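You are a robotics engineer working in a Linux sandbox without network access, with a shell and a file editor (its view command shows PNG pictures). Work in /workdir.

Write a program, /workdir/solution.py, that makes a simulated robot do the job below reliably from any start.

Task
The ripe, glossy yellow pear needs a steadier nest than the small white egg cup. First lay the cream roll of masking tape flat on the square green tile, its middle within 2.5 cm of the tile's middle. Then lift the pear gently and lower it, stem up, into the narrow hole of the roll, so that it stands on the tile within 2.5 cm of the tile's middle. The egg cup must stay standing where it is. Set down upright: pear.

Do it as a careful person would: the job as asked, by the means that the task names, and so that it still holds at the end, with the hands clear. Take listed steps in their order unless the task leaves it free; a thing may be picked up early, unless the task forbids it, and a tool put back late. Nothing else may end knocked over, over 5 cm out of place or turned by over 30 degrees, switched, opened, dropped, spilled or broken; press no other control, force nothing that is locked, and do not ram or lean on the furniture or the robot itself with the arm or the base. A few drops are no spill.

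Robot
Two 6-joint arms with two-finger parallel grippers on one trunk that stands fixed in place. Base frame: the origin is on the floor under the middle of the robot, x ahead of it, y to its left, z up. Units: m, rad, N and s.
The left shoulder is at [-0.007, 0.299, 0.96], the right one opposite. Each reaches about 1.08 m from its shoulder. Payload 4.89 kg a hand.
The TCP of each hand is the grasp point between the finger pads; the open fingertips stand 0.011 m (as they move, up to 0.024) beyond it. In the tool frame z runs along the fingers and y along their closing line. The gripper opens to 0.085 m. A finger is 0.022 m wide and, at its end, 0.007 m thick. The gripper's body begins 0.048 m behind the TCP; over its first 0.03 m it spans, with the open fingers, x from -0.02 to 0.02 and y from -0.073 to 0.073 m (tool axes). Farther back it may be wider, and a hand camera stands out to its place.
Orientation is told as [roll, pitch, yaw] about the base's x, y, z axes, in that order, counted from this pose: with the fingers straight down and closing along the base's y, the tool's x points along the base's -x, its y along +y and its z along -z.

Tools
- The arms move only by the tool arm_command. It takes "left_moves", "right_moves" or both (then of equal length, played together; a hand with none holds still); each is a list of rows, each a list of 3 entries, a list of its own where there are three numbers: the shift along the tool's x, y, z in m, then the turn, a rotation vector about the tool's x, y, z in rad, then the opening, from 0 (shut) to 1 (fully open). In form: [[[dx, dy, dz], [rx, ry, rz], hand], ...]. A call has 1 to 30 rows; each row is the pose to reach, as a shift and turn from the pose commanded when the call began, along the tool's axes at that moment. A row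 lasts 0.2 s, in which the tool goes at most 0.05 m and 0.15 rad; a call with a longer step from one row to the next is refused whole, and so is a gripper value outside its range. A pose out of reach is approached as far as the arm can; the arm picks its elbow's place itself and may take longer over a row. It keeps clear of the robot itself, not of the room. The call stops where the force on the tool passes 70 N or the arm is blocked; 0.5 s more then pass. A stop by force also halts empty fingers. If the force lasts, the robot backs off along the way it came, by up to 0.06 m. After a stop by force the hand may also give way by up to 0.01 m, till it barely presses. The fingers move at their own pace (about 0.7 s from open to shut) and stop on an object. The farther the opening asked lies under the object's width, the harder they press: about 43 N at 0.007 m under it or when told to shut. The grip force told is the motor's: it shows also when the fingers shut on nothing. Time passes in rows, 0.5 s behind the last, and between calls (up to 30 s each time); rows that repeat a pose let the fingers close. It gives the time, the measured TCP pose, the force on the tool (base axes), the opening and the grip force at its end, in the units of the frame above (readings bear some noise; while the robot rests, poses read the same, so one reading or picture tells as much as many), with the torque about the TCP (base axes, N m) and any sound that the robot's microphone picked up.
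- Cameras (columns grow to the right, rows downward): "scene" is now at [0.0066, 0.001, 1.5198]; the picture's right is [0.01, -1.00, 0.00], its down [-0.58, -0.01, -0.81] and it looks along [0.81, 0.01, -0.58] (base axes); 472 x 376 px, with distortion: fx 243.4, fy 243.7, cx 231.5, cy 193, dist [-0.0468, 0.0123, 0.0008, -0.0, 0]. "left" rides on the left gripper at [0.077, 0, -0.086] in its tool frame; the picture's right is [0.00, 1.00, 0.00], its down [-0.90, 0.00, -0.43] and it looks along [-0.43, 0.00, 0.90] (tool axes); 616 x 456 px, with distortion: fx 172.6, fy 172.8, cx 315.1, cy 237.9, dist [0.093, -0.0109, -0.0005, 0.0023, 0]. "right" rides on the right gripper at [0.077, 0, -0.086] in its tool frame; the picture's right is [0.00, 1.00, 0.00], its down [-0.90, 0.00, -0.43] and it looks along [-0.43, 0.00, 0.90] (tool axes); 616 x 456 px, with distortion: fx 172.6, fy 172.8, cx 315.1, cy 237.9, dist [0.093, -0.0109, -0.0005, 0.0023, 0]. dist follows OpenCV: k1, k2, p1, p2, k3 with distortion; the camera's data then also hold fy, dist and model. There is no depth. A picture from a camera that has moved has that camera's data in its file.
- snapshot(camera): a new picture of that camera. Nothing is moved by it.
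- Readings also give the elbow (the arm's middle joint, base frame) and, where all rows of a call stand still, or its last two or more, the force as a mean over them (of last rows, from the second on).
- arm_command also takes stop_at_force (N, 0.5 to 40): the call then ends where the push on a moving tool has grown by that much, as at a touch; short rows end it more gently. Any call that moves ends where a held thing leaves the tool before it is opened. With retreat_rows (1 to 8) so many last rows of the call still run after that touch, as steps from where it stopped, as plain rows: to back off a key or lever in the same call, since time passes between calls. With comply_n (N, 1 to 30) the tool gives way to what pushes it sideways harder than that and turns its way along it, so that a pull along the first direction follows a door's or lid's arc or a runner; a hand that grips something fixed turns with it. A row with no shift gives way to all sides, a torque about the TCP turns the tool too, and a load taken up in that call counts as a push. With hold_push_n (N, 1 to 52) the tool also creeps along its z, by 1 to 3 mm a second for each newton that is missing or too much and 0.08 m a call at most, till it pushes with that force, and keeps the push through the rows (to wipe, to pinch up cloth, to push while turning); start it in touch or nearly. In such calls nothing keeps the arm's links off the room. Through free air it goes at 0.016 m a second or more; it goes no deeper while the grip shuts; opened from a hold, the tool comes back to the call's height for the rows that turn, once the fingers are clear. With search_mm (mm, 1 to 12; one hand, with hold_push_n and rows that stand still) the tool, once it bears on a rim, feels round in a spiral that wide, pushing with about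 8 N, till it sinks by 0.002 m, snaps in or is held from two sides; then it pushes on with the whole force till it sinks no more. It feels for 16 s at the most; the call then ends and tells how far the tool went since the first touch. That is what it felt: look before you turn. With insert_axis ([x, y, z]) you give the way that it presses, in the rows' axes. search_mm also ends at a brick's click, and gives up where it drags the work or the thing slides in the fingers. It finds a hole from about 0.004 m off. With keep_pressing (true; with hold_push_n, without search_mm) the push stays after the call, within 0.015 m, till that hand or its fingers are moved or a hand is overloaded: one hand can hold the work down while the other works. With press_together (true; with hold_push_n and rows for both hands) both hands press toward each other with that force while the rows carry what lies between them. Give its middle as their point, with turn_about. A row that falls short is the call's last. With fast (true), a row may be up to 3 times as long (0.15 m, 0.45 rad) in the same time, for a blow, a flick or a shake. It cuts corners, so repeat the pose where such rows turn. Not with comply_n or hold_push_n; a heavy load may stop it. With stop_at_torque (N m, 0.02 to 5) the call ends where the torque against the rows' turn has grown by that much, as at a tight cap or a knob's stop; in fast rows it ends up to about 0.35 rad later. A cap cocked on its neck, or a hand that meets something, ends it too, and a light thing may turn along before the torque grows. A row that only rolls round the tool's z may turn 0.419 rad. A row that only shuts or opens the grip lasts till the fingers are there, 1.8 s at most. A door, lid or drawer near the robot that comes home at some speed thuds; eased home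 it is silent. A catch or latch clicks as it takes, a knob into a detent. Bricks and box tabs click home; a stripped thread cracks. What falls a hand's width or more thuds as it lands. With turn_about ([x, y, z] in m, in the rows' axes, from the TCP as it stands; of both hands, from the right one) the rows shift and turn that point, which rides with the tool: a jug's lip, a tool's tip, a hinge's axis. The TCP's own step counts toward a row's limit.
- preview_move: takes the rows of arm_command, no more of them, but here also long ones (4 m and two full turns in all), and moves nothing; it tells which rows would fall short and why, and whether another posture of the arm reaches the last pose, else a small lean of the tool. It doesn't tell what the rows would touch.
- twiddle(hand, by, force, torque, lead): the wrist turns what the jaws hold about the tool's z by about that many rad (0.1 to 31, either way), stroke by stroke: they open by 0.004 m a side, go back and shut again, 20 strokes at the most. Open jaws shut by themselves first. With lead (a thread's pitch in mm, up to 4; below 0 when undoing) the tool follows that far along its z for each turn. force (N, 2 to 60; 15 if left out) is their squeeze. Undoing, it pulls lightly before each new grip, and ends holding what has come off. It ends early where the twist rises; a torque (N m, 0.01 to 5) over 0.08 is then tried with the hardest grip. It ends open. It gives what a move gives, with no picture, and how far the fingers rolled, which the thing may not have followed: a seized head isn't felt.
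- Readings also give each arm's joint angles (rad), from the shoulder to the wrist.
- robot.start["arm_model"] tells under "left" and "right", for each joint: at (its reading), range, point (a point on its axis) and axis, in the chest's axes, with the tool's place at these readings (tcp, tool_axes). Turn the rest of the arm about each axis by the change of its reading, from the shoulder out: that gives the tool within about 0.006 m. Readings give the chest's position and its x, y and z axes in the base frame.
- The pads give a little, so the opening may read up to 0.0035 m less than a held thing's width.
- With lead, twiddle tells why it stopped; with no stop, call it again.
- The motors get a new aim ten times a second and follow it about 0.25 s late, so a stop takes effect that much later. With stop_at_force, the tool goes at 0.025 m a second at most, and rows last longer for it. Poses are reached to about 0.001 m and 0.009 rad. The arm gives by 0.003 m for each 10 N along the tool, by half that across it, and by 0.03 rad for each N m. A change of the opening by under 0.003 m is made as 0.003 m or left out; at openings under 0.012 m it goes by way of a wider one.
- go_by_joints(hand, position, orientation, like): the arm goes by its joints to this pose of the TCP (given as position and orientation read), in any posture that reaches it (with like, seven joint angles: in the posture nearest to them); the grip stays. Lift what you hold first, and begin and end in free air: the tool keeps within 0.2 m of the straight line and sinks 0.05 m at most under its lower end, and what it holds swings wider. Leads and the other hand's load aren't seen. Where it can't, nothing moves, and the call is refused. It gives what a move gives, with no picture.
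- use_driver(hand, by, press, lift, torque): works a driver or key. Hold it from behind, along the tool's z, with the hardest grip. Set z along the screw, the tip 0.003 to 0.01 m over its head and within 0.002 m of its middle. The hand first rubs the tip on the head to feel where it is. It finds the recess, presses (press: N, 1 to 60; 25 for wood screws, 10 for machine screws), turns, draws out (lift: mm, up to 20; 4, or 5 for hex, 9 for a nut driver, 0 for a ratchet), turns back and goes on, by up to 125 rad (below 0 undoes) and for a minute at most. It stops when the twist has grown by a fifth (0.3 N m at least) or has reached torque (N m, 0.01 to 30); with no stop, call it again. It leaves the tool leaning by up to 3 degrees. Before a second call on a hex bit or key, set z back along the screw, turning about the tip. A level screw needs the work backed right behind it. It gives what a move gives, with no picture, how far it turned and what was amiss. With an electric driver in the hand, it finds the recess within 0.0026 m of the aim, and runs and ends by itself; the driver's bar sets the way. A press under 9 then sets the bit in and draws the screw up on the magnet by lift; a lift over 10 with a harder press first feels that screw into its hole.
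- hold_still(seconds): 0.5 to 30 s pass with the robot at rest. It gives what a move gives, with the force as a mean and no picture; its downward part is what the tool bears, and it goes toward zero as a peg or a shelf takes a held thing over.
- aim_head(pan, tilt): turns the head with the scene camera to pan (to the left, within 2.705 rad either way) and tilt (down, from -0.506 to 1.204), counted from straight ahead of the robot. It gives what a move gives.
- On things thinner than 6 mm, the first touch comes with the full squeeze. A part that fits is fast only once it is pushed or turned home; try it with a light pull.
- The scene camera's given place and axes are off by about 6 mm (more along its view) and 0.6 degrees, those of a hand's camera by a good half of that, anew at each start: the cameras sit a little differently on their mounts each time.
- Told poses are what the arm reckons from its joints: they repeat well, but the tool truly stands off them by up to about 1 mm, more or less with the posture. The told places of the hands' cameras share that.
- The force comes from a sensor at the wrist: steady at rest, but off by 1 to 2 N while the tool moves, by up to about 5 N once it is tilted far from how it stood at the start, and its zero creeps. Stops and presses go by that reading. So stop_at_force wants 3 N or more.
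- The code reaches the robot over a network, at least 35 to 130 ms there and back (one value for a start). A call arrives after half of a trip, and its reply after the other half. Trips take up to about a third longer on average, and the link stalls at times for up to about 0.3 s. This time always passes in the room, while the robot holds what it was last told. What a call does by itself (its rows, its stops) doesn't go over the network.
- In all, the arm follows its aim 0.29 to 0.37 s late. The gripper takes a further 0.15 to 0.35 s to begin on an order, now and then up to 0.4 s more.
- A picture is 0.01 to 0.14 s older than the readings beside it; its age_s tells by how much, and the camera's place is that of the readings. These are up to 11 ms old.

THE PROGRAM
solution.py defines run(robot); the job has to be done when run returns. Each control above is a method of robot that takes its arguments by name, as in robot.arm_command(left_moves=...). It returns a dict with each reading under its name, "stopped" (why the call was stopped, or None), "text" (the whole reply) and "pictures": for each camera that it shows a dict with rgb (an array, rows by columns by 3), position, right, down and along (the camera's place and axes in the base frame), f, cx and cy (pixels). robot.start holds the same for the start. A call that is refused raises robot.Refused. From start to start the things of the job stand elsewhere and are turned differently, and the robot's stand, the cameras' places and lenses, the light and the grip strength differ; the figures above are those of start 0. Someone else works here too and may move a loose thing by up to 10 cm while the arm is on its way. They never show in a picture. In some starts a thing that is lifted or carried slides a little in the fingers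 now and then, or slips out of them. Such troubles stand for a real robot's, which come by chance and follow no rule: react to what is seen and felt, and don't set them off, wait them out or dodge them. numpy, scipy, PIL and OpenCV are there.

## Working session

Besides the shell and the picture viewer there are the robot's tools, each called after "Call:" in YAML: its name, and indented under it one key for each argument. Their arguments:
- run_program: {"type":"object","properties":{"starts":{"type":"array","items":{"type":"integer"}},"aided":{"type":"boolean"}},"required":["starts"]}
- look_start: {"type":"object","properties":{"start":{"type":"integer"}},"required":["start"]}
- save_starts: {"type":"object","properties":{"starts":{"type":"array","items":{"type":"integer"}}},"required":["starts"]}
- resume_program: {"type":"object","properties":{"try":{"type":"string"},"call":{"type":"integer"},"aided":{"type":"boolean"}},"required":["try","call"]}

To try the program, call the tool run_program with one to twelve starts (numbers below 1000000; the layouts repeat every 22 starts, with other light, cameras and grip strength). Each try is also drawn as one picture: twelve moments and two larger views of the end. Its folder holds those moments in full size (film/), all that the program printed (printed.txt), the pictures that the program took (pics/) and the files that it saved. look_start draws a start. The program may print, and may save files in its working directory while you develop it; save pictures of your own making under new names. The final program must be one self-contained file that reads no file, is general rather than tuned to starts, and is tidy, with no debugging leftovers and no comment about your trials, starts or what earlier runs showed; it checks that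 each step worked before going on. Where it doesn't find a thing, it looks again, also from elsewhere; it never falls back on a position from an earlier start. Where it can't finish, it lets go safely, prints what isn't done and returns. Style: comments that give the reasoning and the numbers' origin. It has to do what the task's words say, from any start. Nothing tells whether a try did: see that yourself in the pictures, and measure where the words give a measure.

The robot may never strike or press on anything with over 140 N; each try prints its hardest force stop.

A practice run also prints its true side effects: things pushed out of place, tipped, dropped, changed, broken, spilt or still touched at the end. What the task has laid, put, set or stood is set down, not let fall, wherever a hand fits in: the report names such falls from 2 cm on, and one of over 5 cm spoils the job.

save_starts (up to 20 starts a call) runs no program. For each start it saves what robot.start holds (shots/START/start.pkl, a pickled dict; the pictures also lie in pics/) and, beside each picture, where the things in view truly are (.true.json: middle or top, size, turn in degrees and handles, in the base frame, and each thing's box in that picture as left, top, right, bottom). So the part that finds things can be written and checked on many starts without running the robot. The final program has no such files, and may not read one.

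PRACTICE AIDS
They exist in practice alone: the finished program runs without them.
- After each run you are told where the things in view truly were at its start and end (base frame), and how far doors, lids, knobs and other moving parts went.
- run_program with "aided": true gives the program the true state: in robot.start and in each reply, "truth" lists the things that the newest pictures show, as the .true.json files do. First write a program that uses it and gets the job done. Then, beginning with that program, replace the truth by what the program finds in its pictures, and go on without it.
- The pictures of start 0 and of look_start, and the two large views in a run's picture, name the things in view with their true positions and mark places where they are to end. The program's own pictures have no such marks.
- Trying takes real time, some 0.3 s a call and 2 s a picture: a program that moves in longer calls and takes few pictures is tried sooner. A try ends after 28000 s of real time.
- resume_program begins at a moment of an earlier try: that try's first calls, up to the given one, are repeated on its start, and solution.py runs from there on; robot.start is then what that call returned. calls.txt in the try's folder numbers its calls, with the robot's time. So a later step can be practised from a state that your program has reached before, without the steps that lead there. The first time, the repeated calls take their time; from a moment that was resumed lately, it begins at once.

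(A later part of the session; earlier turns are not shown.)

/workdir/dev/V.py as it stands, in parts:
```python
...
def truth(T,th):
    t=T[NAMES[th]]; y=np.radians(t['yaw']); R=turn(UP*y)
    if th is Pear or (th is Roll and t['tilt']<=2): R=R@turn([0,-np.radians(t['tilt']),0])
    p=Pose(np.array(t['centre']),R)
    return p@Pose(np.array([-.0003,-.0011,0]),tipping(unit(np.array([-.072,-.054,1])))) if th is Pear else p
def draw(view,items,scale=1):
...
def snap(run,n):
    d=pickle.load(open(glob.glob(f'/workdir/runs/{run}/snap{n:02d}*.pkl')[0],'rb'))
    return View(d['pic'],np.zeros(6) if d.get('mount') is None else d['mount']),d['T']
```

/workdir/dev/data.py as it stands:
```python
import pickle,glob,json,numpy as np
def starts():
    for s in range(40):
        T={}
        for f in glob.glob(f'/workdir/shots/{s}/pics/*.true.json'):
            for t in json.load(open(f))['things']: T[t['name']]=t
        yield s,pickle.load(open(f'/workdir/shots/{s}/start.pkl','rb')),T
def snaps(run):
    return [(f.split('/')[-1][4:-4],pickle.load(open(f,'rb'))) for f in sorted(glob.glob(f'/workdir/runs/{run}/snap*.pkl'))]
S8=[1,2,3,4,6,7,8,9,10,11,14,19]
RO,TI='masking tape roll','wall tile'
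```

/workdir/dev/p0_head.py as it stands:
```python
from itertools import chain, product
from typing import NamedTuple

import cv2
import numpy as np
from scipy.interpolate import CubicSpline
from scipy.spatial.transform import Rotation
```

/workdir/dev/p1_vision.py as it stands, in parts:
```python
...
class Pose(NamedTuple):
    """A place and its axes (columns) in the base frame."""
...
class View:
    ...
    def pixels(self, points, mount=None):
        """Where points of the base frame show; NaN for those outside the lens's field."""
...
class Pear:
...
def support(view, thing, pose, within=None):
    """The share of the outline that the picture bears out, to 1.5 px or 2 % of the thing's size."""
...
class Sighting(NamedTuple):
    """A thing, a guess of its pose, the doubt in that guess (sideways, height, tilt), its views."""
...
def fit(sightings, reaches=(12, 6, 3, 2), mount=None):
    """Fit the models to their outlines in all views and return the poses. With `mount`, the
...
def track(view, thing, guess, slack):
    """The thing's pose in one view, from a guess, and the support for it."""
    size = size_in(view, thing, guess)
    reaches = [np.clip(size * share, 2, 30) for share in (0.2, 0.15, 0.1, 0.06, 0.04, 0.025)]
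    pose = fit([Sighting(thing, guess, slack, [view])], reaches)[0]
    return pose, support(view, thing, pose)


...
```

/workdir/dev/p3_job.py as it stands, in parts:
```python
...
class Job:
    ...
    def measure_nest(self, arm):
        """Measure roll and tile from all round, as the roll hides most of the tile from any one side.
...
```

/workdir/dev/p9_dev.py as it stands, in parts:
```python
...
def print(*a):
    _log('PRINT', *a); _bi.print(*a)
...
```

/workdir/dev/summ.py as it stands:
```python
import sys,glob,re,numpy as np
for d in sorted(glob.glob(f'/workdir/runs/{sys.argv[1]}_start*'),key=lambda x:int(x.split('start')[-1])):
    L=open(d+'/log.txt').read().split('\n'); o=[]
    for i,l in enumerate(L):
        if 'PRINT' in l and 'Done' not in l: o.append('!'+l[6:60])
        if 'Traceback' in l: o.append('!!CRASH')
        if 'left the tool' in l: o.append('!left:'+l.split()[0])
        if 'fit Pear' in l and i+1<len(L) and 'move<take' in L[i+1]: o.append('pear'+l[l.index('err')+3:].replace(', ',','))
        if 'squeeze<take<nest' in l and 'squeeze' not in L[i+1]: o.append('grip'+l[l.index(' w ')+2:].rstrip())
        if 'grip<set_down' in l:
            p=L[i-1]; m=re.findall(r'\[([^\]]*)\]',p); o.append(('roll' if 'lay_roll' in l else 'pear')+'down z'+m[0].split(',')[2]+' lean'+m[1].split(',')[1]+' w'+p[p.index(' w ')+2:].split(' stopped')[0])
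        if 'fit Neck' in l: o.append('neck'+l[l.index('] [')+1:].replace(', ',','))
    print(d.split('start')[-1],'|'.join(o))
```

```bash
cd /workdir; python3 dev/summ.py 012 | cut -c1-330; for s in 0 5 11; do echo "--- $s"; sed -n '/feel<take<nest/,$p' runs/012_start$s/log.txt | head -19 | sed 's/<nest_pear//' | cut -c1-140; done
```

```text
0 rolldown z 0.969 lean 0.03 w 0.0144 42.9|pear [-0.4,0.7,1.4] tilt 12:7|grip 0.0588 29.0|!left:54|!Setback: the right arm fell short (stopped in row 2 (r|!left:PRINT|!left:55|!!CRASH|!left:<run_path>.Setback:|!!CRASH|!left:<run_path>.Setback:
1 rolldown z 0.965 lean 0.04 w 0.0144 31.9|pear [-1.3,0.4,0.1] tilt 12:7|!left:51|grip 0.0616 15.4|peardown z 0.998 lean -0.55 w 0.0616 15.4|neck [0.34,0.52,0.76] err [-1.6,-4.5,-6.4] tilt 4:9|!Setback: the views of the pear don't agree.|neck [0.47,0.48,0.74] err [-1.6,-3.4,-5.1] tilt 4:9|!Setback: the views of the pear don't ag
3 rolldown z 0.962 lean 0.02 w 0.0152 21.1|pear [-1.1,-4.0,-0.6] tilt 21:7|grip 0.0612 19.1|peardown z 1.0 lean -0.63 w 0.0612 18.8|neck [0.47,0.55,0.93] err [0.4,-3.8,-2.4] tilt 4:2|!Setback: the views of the pear don't agree.|neck [0.42,0.57,0.89] err [0.6,-3.7,-2.8] tilt 4:2|!Setback: the views of the pear don't agree.|neck [
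4 rolldown z 0.97 lean 0.04 w 0.0156 40.2|pear [0.9,0.9,-0.0] tilt 13:7|grip 0.0608 17.7|peardown z 0.998 lean -0.64 w 0.06 10.8|neck [0.89,1.0,0.69] err [1.4,0.3,0.4] tilt 5:0
5 rolldown z 0.975 lean 0.03 w 0.0123 40.1|pear [0.6,-0.8,0.2] tilt 11:7|grip 0.0587 17.7|!left:59|!Setback: the right arm fell short (stopped in row 7 (r|!left:PRINT|!!CRASH|!left:<run_path>.Setback:|!!CRASH
6 rolldown z 0.96 lean 0.04 w 0.0136 41.9|pear [-0.3,-2.7,0.7] tilt 11:7|grip 0.0603 14.0|peardown z 1.0 lean -0.6 w 0.0597 11.1|neck [0.61,0.58,0.8] err [1.5,-2.9,-1.4] tilt 4:0
7 rolldown z 0.966 lean 0.01 w 0.0128 35.1|pear [0.9,1.4,-0.2] tilt 16:7|grip 0.0601 19.3|peardown z 0.998 lean -0.62 w 0.0601 20.1|neck [0.52,0.58,1.0] err [2.0,-0.8,-2.7] tilt 1:0
8 rolldown z 0.965 lean 0.04 w 0.0157 27.8|pear [0.9,2.2,0.1] tilt 16:7|grip 0.0613 16.5|peardown z 1.001 lean -0.45 w 0.0613 15.9|neck [0.72,0.58,0.78] err [2.3,2.2,-0.3] tilt 4:3
9 rolldown z 0.969 lean 0.02 w 0.0125 43.1|pear [0.3,1.8,-1.7] tilt 15:7|!left:54|grip 0.0611 18.7 stopped in row 1 (right hand): the held thing left the tool; the commanded pose is now the|peardown z 0.998 lean -0.56 w 0.0607 18.5|neck [0.45,0.49,0.84] err [0.7,-0.9,-4.0] tilt 4:0|!Setback: the views of the pear don't agree.|ne
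10 rolldown z 0.961 lean 0.04 w 0.0128 25.0|pear [-0.7,0.6,0.6] tilt 13:7|grip 0.0608 14.4|peardown z 0.998 lean -0.57 w 0.0608 14.8|neck [0.94,0.71,0.76] err [1.7,1.0,0.4] tilt 3:0
11 rolldown z 0.974 lean -0.19 w 0.0133 40.1|pear [-0.1,2.0,-0.7] tilt 15:7|grip 0.0619 15.1|!left:54|!Setback: the right arm fell short (stopped in row 1 (r|!left:PRINT|peardown z 1.034 lean -0.44 w 0.0626 5.4|pear [0.1,2.4,-0.8] tilt 15:6|grip 0.0605 32.0|!left:85|!Setback: the right arm fell short (stopped in row 2 (r|!left:P
12 rolldown z 0.957 lean 0.04 w 0.0128 23.4|pear [1.0,-1.5,1.9] tilt 11:7|grip 0.0605 18.7|peardown z 1.0 lean -0.62 w 0.0608 15.2|neck [0.43,0.5,0.74] err [1.2,-1.9,-0.6] tilt 5:1|!Setback: the views of the pear don't agree.|!Setback: the views of the pear don't agree.|!Setback: the views of the pear don't agree.
--- 0
49 t98 R feel<take n19 [0.812, -0.197, 1.034] [-0.16, -0.86, 0.21] F [0.1, -0.1, 0.5] w 0.0852 0.0 
50 t99 R grip<squeeze<take n1 [0.812, -0.197, 1.034] [-0.16, -0.86, 0.21] F [0.1, -0.2, 0.7] w 0.074 0.2 
51 t100 R grip<squeeze<take n1 [0.812, -0.197, 1.034] [-0.16, -0.86, 0.21] F [0.2, 0.0, 0.4] w 0.0672 0.0 
52 t102 R grip<squeeze<take n1 [0.812, -0.197, 1.034] [-0.17, -0.86, 0.21] F [0.7, -0.7, 1.1] w 0.0644 0.3 
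53 t104 R grip<squeeze<take n1 [0.811, -0.197, 1.035] [-0.17, -0.86, 0.21] F [0.2, 0.0, 1.0] w 0.0588 29.0 
54 t104 R move<take n4 [0.811, -0.197, 1.035] [-0.17, -0.86, 0.21] F [0.6, 0.1, 0.4] w 0.0648 0.2 stopped in row 2 (right hand): the held th
PRINT Setback: the right arm fell short (stopped in row 2 (right hand): the held thing left the tool; the commanded pose is now the measured
55 t105 R move<go<recover n2 [0.811, -0.199, 1.059] [-0.17, -0.86, 0.22] F [0.9, 0.9, 0.5] w 0.0608 0.1 stopped in row 2 (right hand): the h
Traceback (most recent call last):
  File "solution.py", line 932, in do
    self.nest_pear()
    ~~~~~~~~~~~~~~^^
  File "solution.py", line 906, in nest_pear
    self.take(PearHold, arm, views)
    ~~~~~~~~~^^^^^^^^^^^^^^^^^^^^^^
  File "solution.py", line 806, in take
    arm.move(arm.aim.shifted(UP * 0.005), pace=0.002)
    ~~~~~~~~^^^^^^^^^^^^^^^^^^^^^^^^^^^^^^^^^^^^^^^^^
  File "solution.py", line 525, in move
--- 5
49 t95 R feel<take n19 [0.827, -0.32, 1.033] [0.26, -0.67, -0.17] F [0.5, -0.2, 1.9] w 0.0851 0.0 
50 t96 R grip<squeeze<take n1 [0.827, -0.32, 1.033] [0.26, -0.67, -0.17] F [0.7, -0.2, 1.7] w 0.0744 0.2 
51 t97 R grip<squeeze<take n1 [0.827, -0.32, 1.033] [0.26, -0.67, -0.17] F [0.7, -0.5, 1.4] w 0.0671 0.1 
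52 t98 R grip<squeeze<take n1 [0.827, -0.32, 1.032] [0.26, -0.67, -0.17] F [0.7, -0.5, 1.6] w 0.0645 0.4 
53 t100 R grip<squeeze<take n1 [0.827, -0.32, 1.033] [0.26, -0.67, -0.17] F [0.3, -0.5, 1.9] w 0.0581 11.8 
54 t101 R grip<squeeze<take n1 [0.826, -0.32, 1.033] [0.26, -0.67, -0.17] F [0.0, -0.4, 1.8] w 0.0601 9.7 
55 t102 R grip<squeeze<take n1 [0.826, -0.32, 1.033] [0.26, -0.67, -0.17] F [0.1, -0.4, 1.2] w 0.0587 17.7 
56 t104 R move<take n4 [0.826, -0.32, 1.037] [0.26, -0.67, -0.17] F [0.4, 0.1, -0.9] w 0.0576 14.2 
57 t105 R move<take n4 [0.827, -0.32, 1.058] [0.26, -0.67, -0.17] F [-0.9, 0.0, -1.3] w 0.0576 14.0 
58 snap17 right look<deliver
      truth pear [0.831, -0.316, 1.049] 12
      fit Pear [0.837, -0.317, 1.047] [0.75] err [5.6, -1.1, -2.3] tilt 16:12
59 t108 R move<go<deliver n12 [0.738, -0.219, 1.051] [0.06, -0.66, 0.07] F [0.1, -0.4, 1.2] w 0.0537 0.1 stopped in row 7 (right hand): the 
PRINT Setback: the right arm fell short (stopped in row 7 (right hand): the held thing left the tool; the commanded pose is now the measured
60 t110 R move<go<recover n7 [0.822, -0.321, 1.065] [0.16, -0.6, -0.09] F [0.3, -0.2, 0.7] w 0.0537 0.1 
61 t111 R move<set_down<recover n1 [0.822, -0.321, 1.065] [0.16, -0.6, -0.09] F [0.5, 0.1, 0.7] w 0.0537 0.0 
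62 t112 R feel<set_down<recover n1 [0.822, -0.321, 1.062] [0.16, -0.6, -0.09] F [-0.1, 0.1, 1.2] w 0.0537 0.0 
63 t118 R feel<set_down<recover n29 [0.821, -0.321, 1.025] [0.16, -0.6, -0.09] F [1.2, 0.5, 0.9] w 0.0537 0.1 
Traceback (most recent call last):
--- 11
49 t98 R feel<take n19 [0.9, -0.201, 1.033] [-0.04, -0.44, 0.13] F [-0.1, -1.9, 0.9] w 0.0853 0.0 
50 t99 R grip<squeeze<take n1 [0.9, -0.2, 1.033] [-0.04, -0.44, 0.13] F [0.2, -1.6, 0.8] w 0.0745 0.0 
51 t100 R grip<squeeze<take n1 [0.9, -0.2, 1.033] [-0.04, -0.44, 0.13] F [0.2, -1.5, 0.8] w 0.0673 0.0 
52 t102 R grip<squeeze<take n1 [0.9, -0.201, 1.033] [-0.04, -0.44, 0.13] F [-0.1, -2.4, 1.2] w 0.0643 0.3 
53 t104 R grip<squeeze<take n1 [0.9, -0.201, 1.034] [-0.04, -0.44, 0.13] F [-0.4, -1.7, 0.8] w 0.0619 15.1 
54 t104 R move<take n4 [0.9, -0.201, 1.033] [-0.04, -0.44, 0.13] F [0.1, -2.1, 1.2] w 0.0626 6.1 stopped in row 1 (right hand): the held thi
PRINT Setback: the right arm fell short (stopped in row 1 (right hand): the held thing left the tool; the commanded pose is now the measured
55 t105 R move<go<recover n2 [0.9, -0.201, 1.058] [-0.04, -0.44, 0.12] F [0.0, -2.1, -1.5] w 0.0626 5.2 
56 t106 R move<set_down<recover n1 [0.9, -0.201, 1.058] [-0.04, -0.44, 0.12] F [0.1, -2.1, -1.5] w 0.0626 5.2 
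57 t107 R feel<set_down<recover n1 [0.9, -0.201, 1.055] [-0.04, -0.44, 0.12] F [0.0, -2.2, -0.5] w 0.0626 5.5 
58 t112 R feel<set_down<recover n29 [0.9, -0.201, 1.034] [-0.04, -0.44, 0.12] F [-0.5, -1.8, 1.1] w 0.0626 5.4 stopped in row 21 (right hand
59 t113 R grip<set_down<recover n1 [0.9, -0.201, 1.034] [-0.04, -0.44, 0.12] F [0.0, -1.4, 0.6] w 0.0779 0.0 
60 t115 R move<set_down<recover n8 [0.868, -0.202, 1.101] [-0.04, -0.44, 0.12] F [0.6, -2.2, 0.2] w 0.0779 0.0 
61 t117 R move<go<look_at<confirmed n5 [0.828, -0.094, 1.128] [-0.0, -0.2, 0.24] F [0.3, -1.1, 1.0] w 0.0779 0.0 
62 snap17 right look<look_at<confirmed<find
      detect Roll ([0.818, -0.097, 0.953], 1.0) err [0.0, 1.1, 0.2] tilt 1:0
63 t120 R move<go<look_at<measure_nest n13 [0.756, -0.066, 1.083] [0.0, -0.8, -0.46] F [-0.7, -3.1, -0.1] w 0.0779 0.0 
64 snap18 right look<look_at<measure_nest<check
65 t123 R move<go<look_at<measure_nest n10 [0.73, -0.119, 1.104] [-0.0, -0.8, 0.24] F [-0.4, -3.2, 0.5] w 0.0779 0.1 
```

```bash
cd /workdir; for s in 2 3 4 10; do echo "-- $s"; grep TEST runs/009_start$s/log.txt | cut -c6-110; done; grep -h '^grip' runs/009_start4/log.txt | head -14 | sed 's/F \[.*\] w/w/' | cut -c1-90
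```

```text
-- 2
-0.026 0.0574 | 0.062 18.3 2.9 | 0.062 17.1 [0.001 0.001 0.004] 7
-0.022 0.0574 | 0.0627 18.6 0.2 | 0.0627 18.1 [0.003 0.    0.003] 12
-0.019 0.0574 | 0.0625 17.0 0.2 | 0.0625 17.0 [0.001 0.    0.004] 14
-0.016 0.0574 | 0.062 17.4 0.3 | 0.062 17.2 [0.001 0.    0.004] 14
-0.013 0.0574 | 0.062 17.1 0.1 | 0.062 16.7 [ 0.002 -0.001  0.005] 17
-0.01 0.0542 | 0.0587 17.2 4.0 | 0.0576 12.4 [0.003 0.002 0.   ] 14
-0.007 0.051 | 0.0563 20.7 3.3 | 0.0548 14.5 [0.001 0.003 0.001] 12
-0.004 0.0478 | 0.0539 20.7 2.6 | 0.0528 16.3 [0.001 0.002 0.001] 9
-- 3
-0.026 0.0542 | 0.0616 18.8 2.2 | 0.0616 19.2 [0.001 0.001 0.004] 6
-0.022 0.0542 | 0.0619 20.1 2.8 | 0.0619 19.7 [0.002 0.    0.003] 13
-0.019 0.0542 | 0.0619 20.2 0.1 | 0.0619 19.5 [0.002 0.    0.004] 15
-0.016 0.0638 | 0.0636 20.3 1.5 | 0.0644 0.1 [ 0.     0.    -0.001] 25
-0.013 0.0542 | 0.0597 18.7 2.4 | 0.0583 11.5 [0.    0.003 0.001] 21
-0.01 0.051 | 0.058 19.2 3.7 | 0.056 13.5 [0.    0.003 0.001] 22
-0.007 0.0478 | 0.0547 19.7 3.3 | 0.0532 20.2 [0.001 0.003 0.001] 23
-0.004 0.0446 | 0.0521 19.9 1.9 | 0.0511 17.7 [0.003 0.003 0.001] 25
-- 4
-0.026 0.0574 | 0.0616 20.8 0.3 | 0.0616 19.4 [ 0.002 -0.003  0.004] 14
-0.022 0.0574 | 0.0612 21.6 0.1 | 0.0612 21.6 [ 0.001 -0.002  0.005] 15
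-0.019 0.0574 | 0.0608 19.5 0.2 | 0.0608 19.3 [ 0.    -0.002  0.004] 15
-0.016 0.0574 | 0.0604 16.4 0.1 | 0.0604 16.4 [ 0.001 -0.002  0.004] 15
-0.013 0.0542 | 0.0588 21.4 2.6 | 0.0584 20.0 [ 0.001 -0.001  0.002] 14
-0.01 0.0542 | 0.058 18.8 2.4 | 0.0572 15.1 [0.001 0.001 0.001] 13
-0.007 0.0542 | 0.0568 15.9 2.8 | 0.0556 6.0 [0. 0. 0.] 14
-0.004 0.051 | 0.0544 17.4 2.6 | 0.0528 12.0 [0. 0. 0.] 15
-- 10
-0.026 0.0542 | 0.0616 15.4 0.4 | 0.0616 15.7 [0.002 0.    0.004] 10
-0.022 0.0542 | 0.0612 14.6 -0.2 | 0.0612 14.8 [0.002 0.    0.004] 13
-0.019 0.0542 | 0.0612 15.1 2.8 | 0.0612 14.5 [0.001 0.    0.005] 15
-0.016 0.051 | 0.0599 22.5 2.2 | 0.0596 22.3 [0.002 0.    0.003] 16
-0.013 0.051 | 0.0589 22.8 -0.4 | 0.0589 22.5 [0.001 0.    0.003] 18
-0.01 0.051 | 0.0583 15.5 0.3 | 0.0583 14.9 [0.    0.001 0.005] 21
-0.007 0.0478 | 0.0563 22.7 3.2 | 0.0563 22.8 [0.001 0.002 0.003] 25
-0.004 0.0478 | 0.0556 17.9 -0.3 | 0.0556 18.0 [0.002 0.002 0.003] 24
grip right 0.072 t 7.7 w 0.072 0.1 None
grip right 0.067 t 8.8 w 0.0672 1.1 None
grip right 0.0638 t 10.6 w 0.0724 1.9 stopped in row 1 (right hand): the held thing left t
grip right 0.0606 t 12.4 w 0.0628 11.1 None
grip right 0.0574 t 14.4 w 0.0616 20.8 None
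grip right 0.0574 t 18.9 w 0.0616 19.4 None
grip right 0.08 t 22.0 w 0.08 0.0 None
grip right 0.072 t 24.7 w 0.072 0.0 None
grip right 0.067 t 26.1 w 0.0672 0.9 None
grip right 0.0638 t 27.8 w 0.0648 0.7 stopped in row 1 (right hand): the held thing left t
grip right 0.0606 t 29.6 w 0.0628 9.8 None
grip right 0.0574 t 31.4 w 0.0612 21.6 None
grip right 0.0574 t 35.7 w 0.0612 21.6 None
grip right 0.08 t 38.8 w 0.0808 0.1 None
```

```bash
cd /workdir/dev; for s in 1 3 4 6 7 8 9 10 12; do echo -n "$s: "; grep -A4 'look<deliver<nest' ../runs/012_start$s/log.txt | grep 'fit Pear' | sed 's/.*\] \[/[/' | tr '\n' ' '; echo; done; grep -n 'snap.*measure_nest' ../runs/012_start1/log.txt | sed -n '6,8p' | cut -c1-40;  python3 - <<'E'
from V import *
ims=[]
for run in ('012_start1','012_start9'):
    fs=sorted(glob.glob(f'/workdir/runs/{run}/snap*measure_nest.pkl'))[5:8]
    for f in fs:
        v,T=snap(run,int(f.split('snap')[-1][:2])); p=Pose(np.array(T['pear']['centre']),np.eye(3))
        c=v.pixels(p.at[None])[0].astype(int); ims.append(draw(v,[(Neck,p)],2)[c[1]*2-140:c[1]*2+140,c[0]*2-140:c[0]*2+140])
cv2.imwrite('a.png',np.hstack(ims))
E
```

```text
1: [0.89] err [2.9, 0.8, -1.9] tilt 21:13 [0.94] err [1.9, 1.0, -2.7] tilt 1:8 
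3: [0.88] err [5.2, 0.6, -2.0] tilt 22:7 [0.93] err [3.3, -0.7, -3.1] tilt 0:15 
4: [0.63] err [3.1, 0.1, -1.0] tilt 10:5 [0.78] err [4.0, 1.8, -2.9] tilt 1:4 
6: [0.82] err [3.2, -3.0, -0.8] tilt 12:6 [0.83] err [2.5, -1.9, -0.5] tilt 2:6 
7: [0.83] err [1.6, 1.0, -2.0] tilt 13:9 [0.83] err [3.5, 1.9, -3.1] tilt 1:3 
8: [0.99] err [-0.0, 0.6, -3.6] tilt 3:6 [0.91] err [1.5, 1.1, -3.2] tilt 6:5 
9: [0.85] err [-1.1, 3.0, -4.5] tilt 8:14 [0.8] err [-2.9, 1.6, -4.2] tilt 2:6 
10: [0.9] err [-0.8, 0.7, -2.8] tilt 9:8 [0.79] err [-0.3, 1.1, -2.9] tilt 2:7 
12: [0.88] err [4.7, -1.5, 0.7] tilt 15:8 [0.79] err [5.5, -0.7, -0.2] tilt 2:7 
100:67 snap20 right look<look_at<measure
102:69 snap21 right look<look_at<measure
104:71 snap22 right look<look_at<measure
```

View /workdir/dev/a.png

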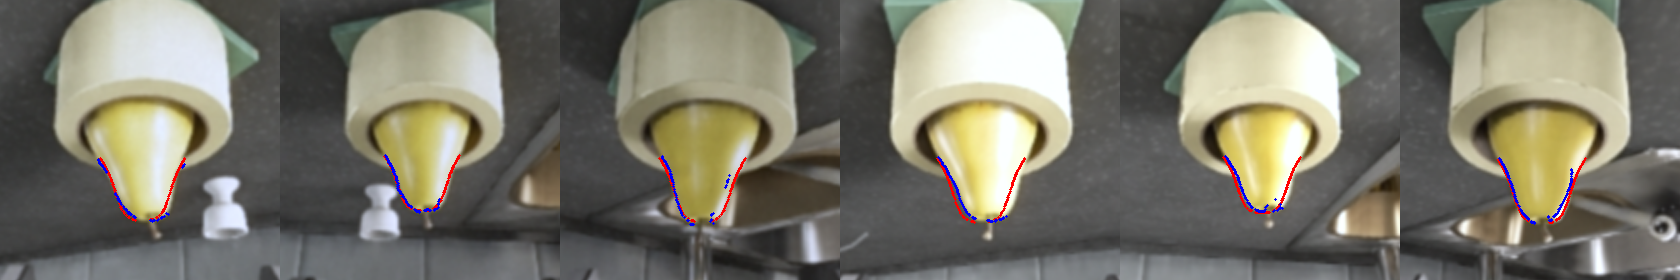

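```bash
cd /workdir/dev; cat > t11.py <<'E'
from V import *
import sys
runs=[r.split('/')[-1] for p in sys.argv[1:] for r in sorted(glob.glob(f'/workdir/runs/{p}_start*'))]
data=[]
for run in runs:
    fs=sorted(glob.glob(f'/workdir/runs/{run}/snap*.pkl')); idx=[i for i,f in enumerate(fs) if 'nest_pear' in f][:2]
    if len(idx)<2: continue
    S=[snap(run,i+1) for i in (idx[0]-1,idx[0],idx[1],idx[1]+1)]
    H=[snap(run,i+1) for i,f in enumerate(fs) if 'deliver' in f and i>idx[1]][:2]
    N=[snap(run,i+1) for i,f in enumerate(fs) if 'measure_nest' in f and i>idx[1]][:3]
    data.append((run,S,H,N))
def test(label):
    E=[];Q=[];EH=[];EN=[];QN=[]
    for run,S,H,N in data:
        tp=truth(S[-1][1],Pear); vs=[v for v,_ in S]
        p=fit([Sighting(Pear,Pose(tp.at+[.003,-.003,0],np.eye(3)),(.02,.003,.2),vs)],(14,10,6,4,3))[0]
        E.append(np.r_[(p.at-tp.at)*1000,np.degrees(np.cross(p.axes[:,2],tp.axes[:,2])[:2])]); Q+= [support(v,Pear,p) for v in vs]
        for v,T in H[:1]:
            t=truth(T,Pear); q,s=track(v,Pear,Pose(t.at,p.axes),(.005,.005,.15)); EH.append(np.r_[(q.at-t.at)*1000,np.degrees(q.tilt-t.tilt)])
        if N and N[-1][1]['pear']['centre'][2]<0.99:
            c=np.array(N[-1][1]['pear']['centre']); q=fit([Sighting(Neck,Pose(c,np.eye(3)),(.004,.002,.2),[v for v,_ in N])],(12,8,5,3))[0]
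            EN.append(np.r_[(q.at-c)*1000,np.degrees(q.tilt)]); QN.append(np.mean([support(v,Neck,q) for v,_ in N]))
    print(label,'\n multi',np.mean(E,0),np.std(E,0),'supp',np.percentile(Q,[0,10,50])*100,'\n hand',np.mean(EH,0),np.std(EH,0),'\n neck',np.mean(EN,0),np.std(EN,0),np.min(QN))
test('old')
old=Pear.coloured
def col(rgb,level,slack=0.0): return old(rgb,level,slack)|((slack>0)&(rgb[...,1]>225))
Pear.coloured=staticmethod(col)
for c in ((.6,.6,-1),(.7,.7,-1),(.8,.8,-1),(1,1,-1)):
    Pear.contrast=c; test(c)
E
python3 t11.py 012
```

```text
old 
 multi [-0.2  0.3  0.2  0.  -1.7] [0.7 1.1 0.9 0.7 1.5] supp [62.4 72.2 87.1] 
 hand [ 1.9  0.3 -1.9 -0.2] [2.  1.3 1.5 4.8] 
 neck [ 1.3 -0.8 -1.7  4.8] [1.6 1.8 1.4 2.8] 0.49807599807599806
(0.6, 0.6, -1) 
 multi [-0.4  0.2  0.4  0.2 -1.2] [0.6 1.1 1.  0.6 1.2] supp [78.6 85.4 96.7] 
 hand [ 2.5  0.4 -3.  -0.3] [1.6 1.3 1.9 4.9] 
 neck [ 0.6 -0.2  0.2  4.9] [1.  1.7 0.8 1.7] 0.6746579993033045
(0.7, 0.7, -1) 
 multi [-0.5  0.1  0.5  0.2 -0.9] [0.6 1.1 0.9 0.6 1. ] supp [73.3 85.4 96. ] 
 hand [ 2.9  0.6 -3.2 -1.3] [3.2 1.7 1.8 6.1] 
 neck [ 0.5 -0.1  0.6  4.6] [1.  1.7 0.7 1.4] 0.7125799738362665
(0.8, 0.8, -1) 
 multi [-0.4  0.1  0.5  0.2 -0.9] [0.6 1.1 0.9 0.6 0.9] supp [78.  84.4 94.7] 
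 hand [ 3.9  0.7 -4.  -0.6] [3.2 1.7 2.2 6.2] 
 neck [ 0.5 -0.1  0.7  4.6] [1.1 1.7 0.7 1.5] 0.7059764873232366
(1, 1, -1) 
 multi [-0.3  0.1  0.5  0.3 -0.8] [0.6 1.1 0.9 0.6 0.9] supp [80.2 84.3 93. ] 
 hand [ 4.   0.6 -3.7 -0.3] [3.3 1.8 2.1 5.2] 
 neck [ 0.4 -0.2  0.7  4.6] [1.1 1.7 0.7 1.4] 0.6862095715479174
```

```bash
cd /workdir; sed -n '5,/grip<set_down<deliver<lay/p' runs/012_start3/log.txt | grep -v 'grip<\|park\|aim_head' | sed 's/<lay_roll//; s/ F \[.*//' | cut -c1-120;  grep -m3 -A2 'fit Roll.*, 0.9.*, 0.9.*, 0.9.*\] err' runs/012_start3/log.txt | head -2; for s in 0 1 4 5 6 7 8 9 10 11 12; do echo -n "$s: "; sed -n '5,/grip<set_down<deliver<lay/p' runs/012_start$s/log.txt | grep 'detect Tile\|fit Roll' | tail -4 | sed 's/.*\(Tile\|Roll\).* \[\?\([01]\.[0-9]*\)[])] err/\1 \2/; s/, /,/g; s/ tilt.*//' | tr '\n' ' '; echo; done
```

```text
4 snap01 scene wide_views<survey
      detect Roll ([0.65, 0.315, 0.949], 1.0) err [4.4, -9.7, 2.4] tilt 1:2
      detect Tile ([0.678, -0.039, 0.924], 1.0) err [5.4, -9.1, -0.2] tilt 0:0
      detect Pear ([0.966, -0.286, 1.024], 0.96) err [21.1, -16.2, -4.5] tilt 10:7
5 t12 L move<go<look_at<confirmed n19 [0.626, -0.012, 1.09] [-0.0, -0.6, -0.46]
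6 snap02 left look<look_at<confirmed<find
      detect Tile ([0.675, -0.034, 0.922], 1.0) err [2.0, -4.2, -2.3] tilt 0:0
7 t15 L move<go<look_at<confirmed n12 [0.696, 0.318, 1.12] [-0.0, 0.0, 0.05]
8 snap03 left look<look_at<confirmed<find
      detect Roll ([0.647, 0.323, 0.943], 1.0) err [1.0, -2.3, -4.3] tilt 1:2
10 t19 L move<go<take n4 [0.652, 0.279, 1.02] [0.01, 0.0, 0.1]
11 snap04 left look<take
      detect Roll ([0.648, 0.323, 0.942], 0.9) err [2.4, -2.0, -4.7] tilt 1:2
12 t20 L move<take n1 [0.652, 0.279, 1.022] [-0.02, -0.01, 0.1]
13 t24 L feel<take n17 [0.653, 0.279, 0.956] [-0.02, -0.01, 0.1]
15 t27 L move<take n4 [0.652, 0.279, 0.961] [-0.02, -0.01, 0.1]
16 t30 L move<take n9 [0.652, 0.279, 1.022] [-0.02, -0.01, 0.1]
17 snap05 left look<deliver
      truth masking tape roll [0.647, 0.321, 1.012] 2
      fit Roll [0.652, 0.318, 1.004] [0.68] err [5.0, -3.1, -7.8] tilt 2:2
18 t34 L move<go<deliver n18 [0.654, -0.067, 1.026] [-0.02, 0.02, -0.5]
19 snap06 left look<deliver
      truth masking tape roll [0.673, -0.029, 1.017] 1
      fit Roll [0.675, -0.034, 1.009] [0.71] err [1.7, -5.2, -8.1] tilt 2:1
      detect Tile ([0.673, -0.034, 0.92], 0.53) err [-0.5, -3.5, -3.9] tilt 0:0
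20 t36 L move<set_down<deliver n1 [0.652, -0.066, 1.026] [-0.02, 0.02, -0.5]
21 t39 L feel<set_down<deliver n10 [0.652, -0.066, 0.988] [-0.02, 0.02, -0.5]
22 t45 L feel<set_down<deliver n29 [0.651, -0.066, 0.962] [-0.01, 0.02, -0.49]
      fit Roll [0.671, -0.028, 0.954] [1.0, 0.99, 1.0, 0.99, 0.96, 0.97] err [0.4, -0.1, 0.5] tilt 0:0
      fit Tile [0.673, -0.03, 0.925] [0.12, 0.08, 0.28, 0.35, 0.28, 0.18] err [0.4, -0.1, 0.7] tilt 0:0
0: Tile 0.97 [-1.6,2.0,2.1] Roll 0.61 [3.9,2.5,-2.9] Roll 0.64 [1.6,4.1,-2.7] Tile 0.33 [-0.6,1.1,2.0] 
1: Tile 1.0 [-0.8,3.4,-2.2] Roll 0.68 [0.9,3.5,-5.5] Roll 0.72 [-0.3,3.7,-4.1] Tile 0.45 [-1.2,3.5,-2.0] 
4: Tile 1.0 [-0.1,4.0,3.1] Roll 0.72 [3.1,4.1,0.2] Roll 0.72 [2.3,5.4,-0.9] Tile 0.4 [0.3,5.0,3.1] 
5: Tile 1.0 [-5.0,1.2,1.7] Roll 0.65 [-2.6,-0.1,3.2] Roll 0.7 [-2.1,0.4,4.0] Tile 0.23 [-3.3,-0.3,6.4] 
6: Tile 1.0 [3.6,-3.0,-5.2] Roll 0.7 [2.7,0.2,-8.5] Roll 0.69 [2.9,-0.6,-8.8] Tile 0.33 [0.9,-0.6,-6.0] 
7: Tile 0.97 [-3.8,-4.5,-2.1] Roll 0.66 [0.3,-7.5,-5.0] Roll 0.68 [-3.1,-7.7,-4.2] Tile 0.4 [-4.1,-5.2,-1.2] 
8: Tile 1.0 [-0.4,0.9,-6.8] Roll 0.68 [-2.2,0.8,-7.4] Roll 0.68 [-2.3,0.3,-6.8] Tile 0.35 [-3.8,1.2,-5.5] 
9: Tile 1.0 [-0.8,-2.2,-4.1] Roll 0.65 [0.6,-0.7,-6.5] Roll 0.68 [0.7,-1.0,-8.6] Tile 0.3 [-1.4,-1.7,-4.9] 
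10: Tile 1.0 [7.5,-6.7,-3.1] Roll 0.68 [8.2,-0.7,-9.2] Roll 0.68 [6.6,-2.9,-9.1] Tile 0.7 [5.0,-3.0,-6.3] 
11: Tile 1.0 [-3.0,1.7,5.2] Roll 0.66 [0.6,0.2,4.6] Roll 0.62 [1.1,0.4,4.3] Tile 0.38 [-1.3,0.1,6.7] 
12: Tile 1.0 [3.3,-7.6,-8.6] Roll 0.65 [2.2,-1.9,-13.6] Roll 0.68 [3.2,-0.4,-14.0] Tile 0.47 [2.2,-1.7,-10.7] 
```

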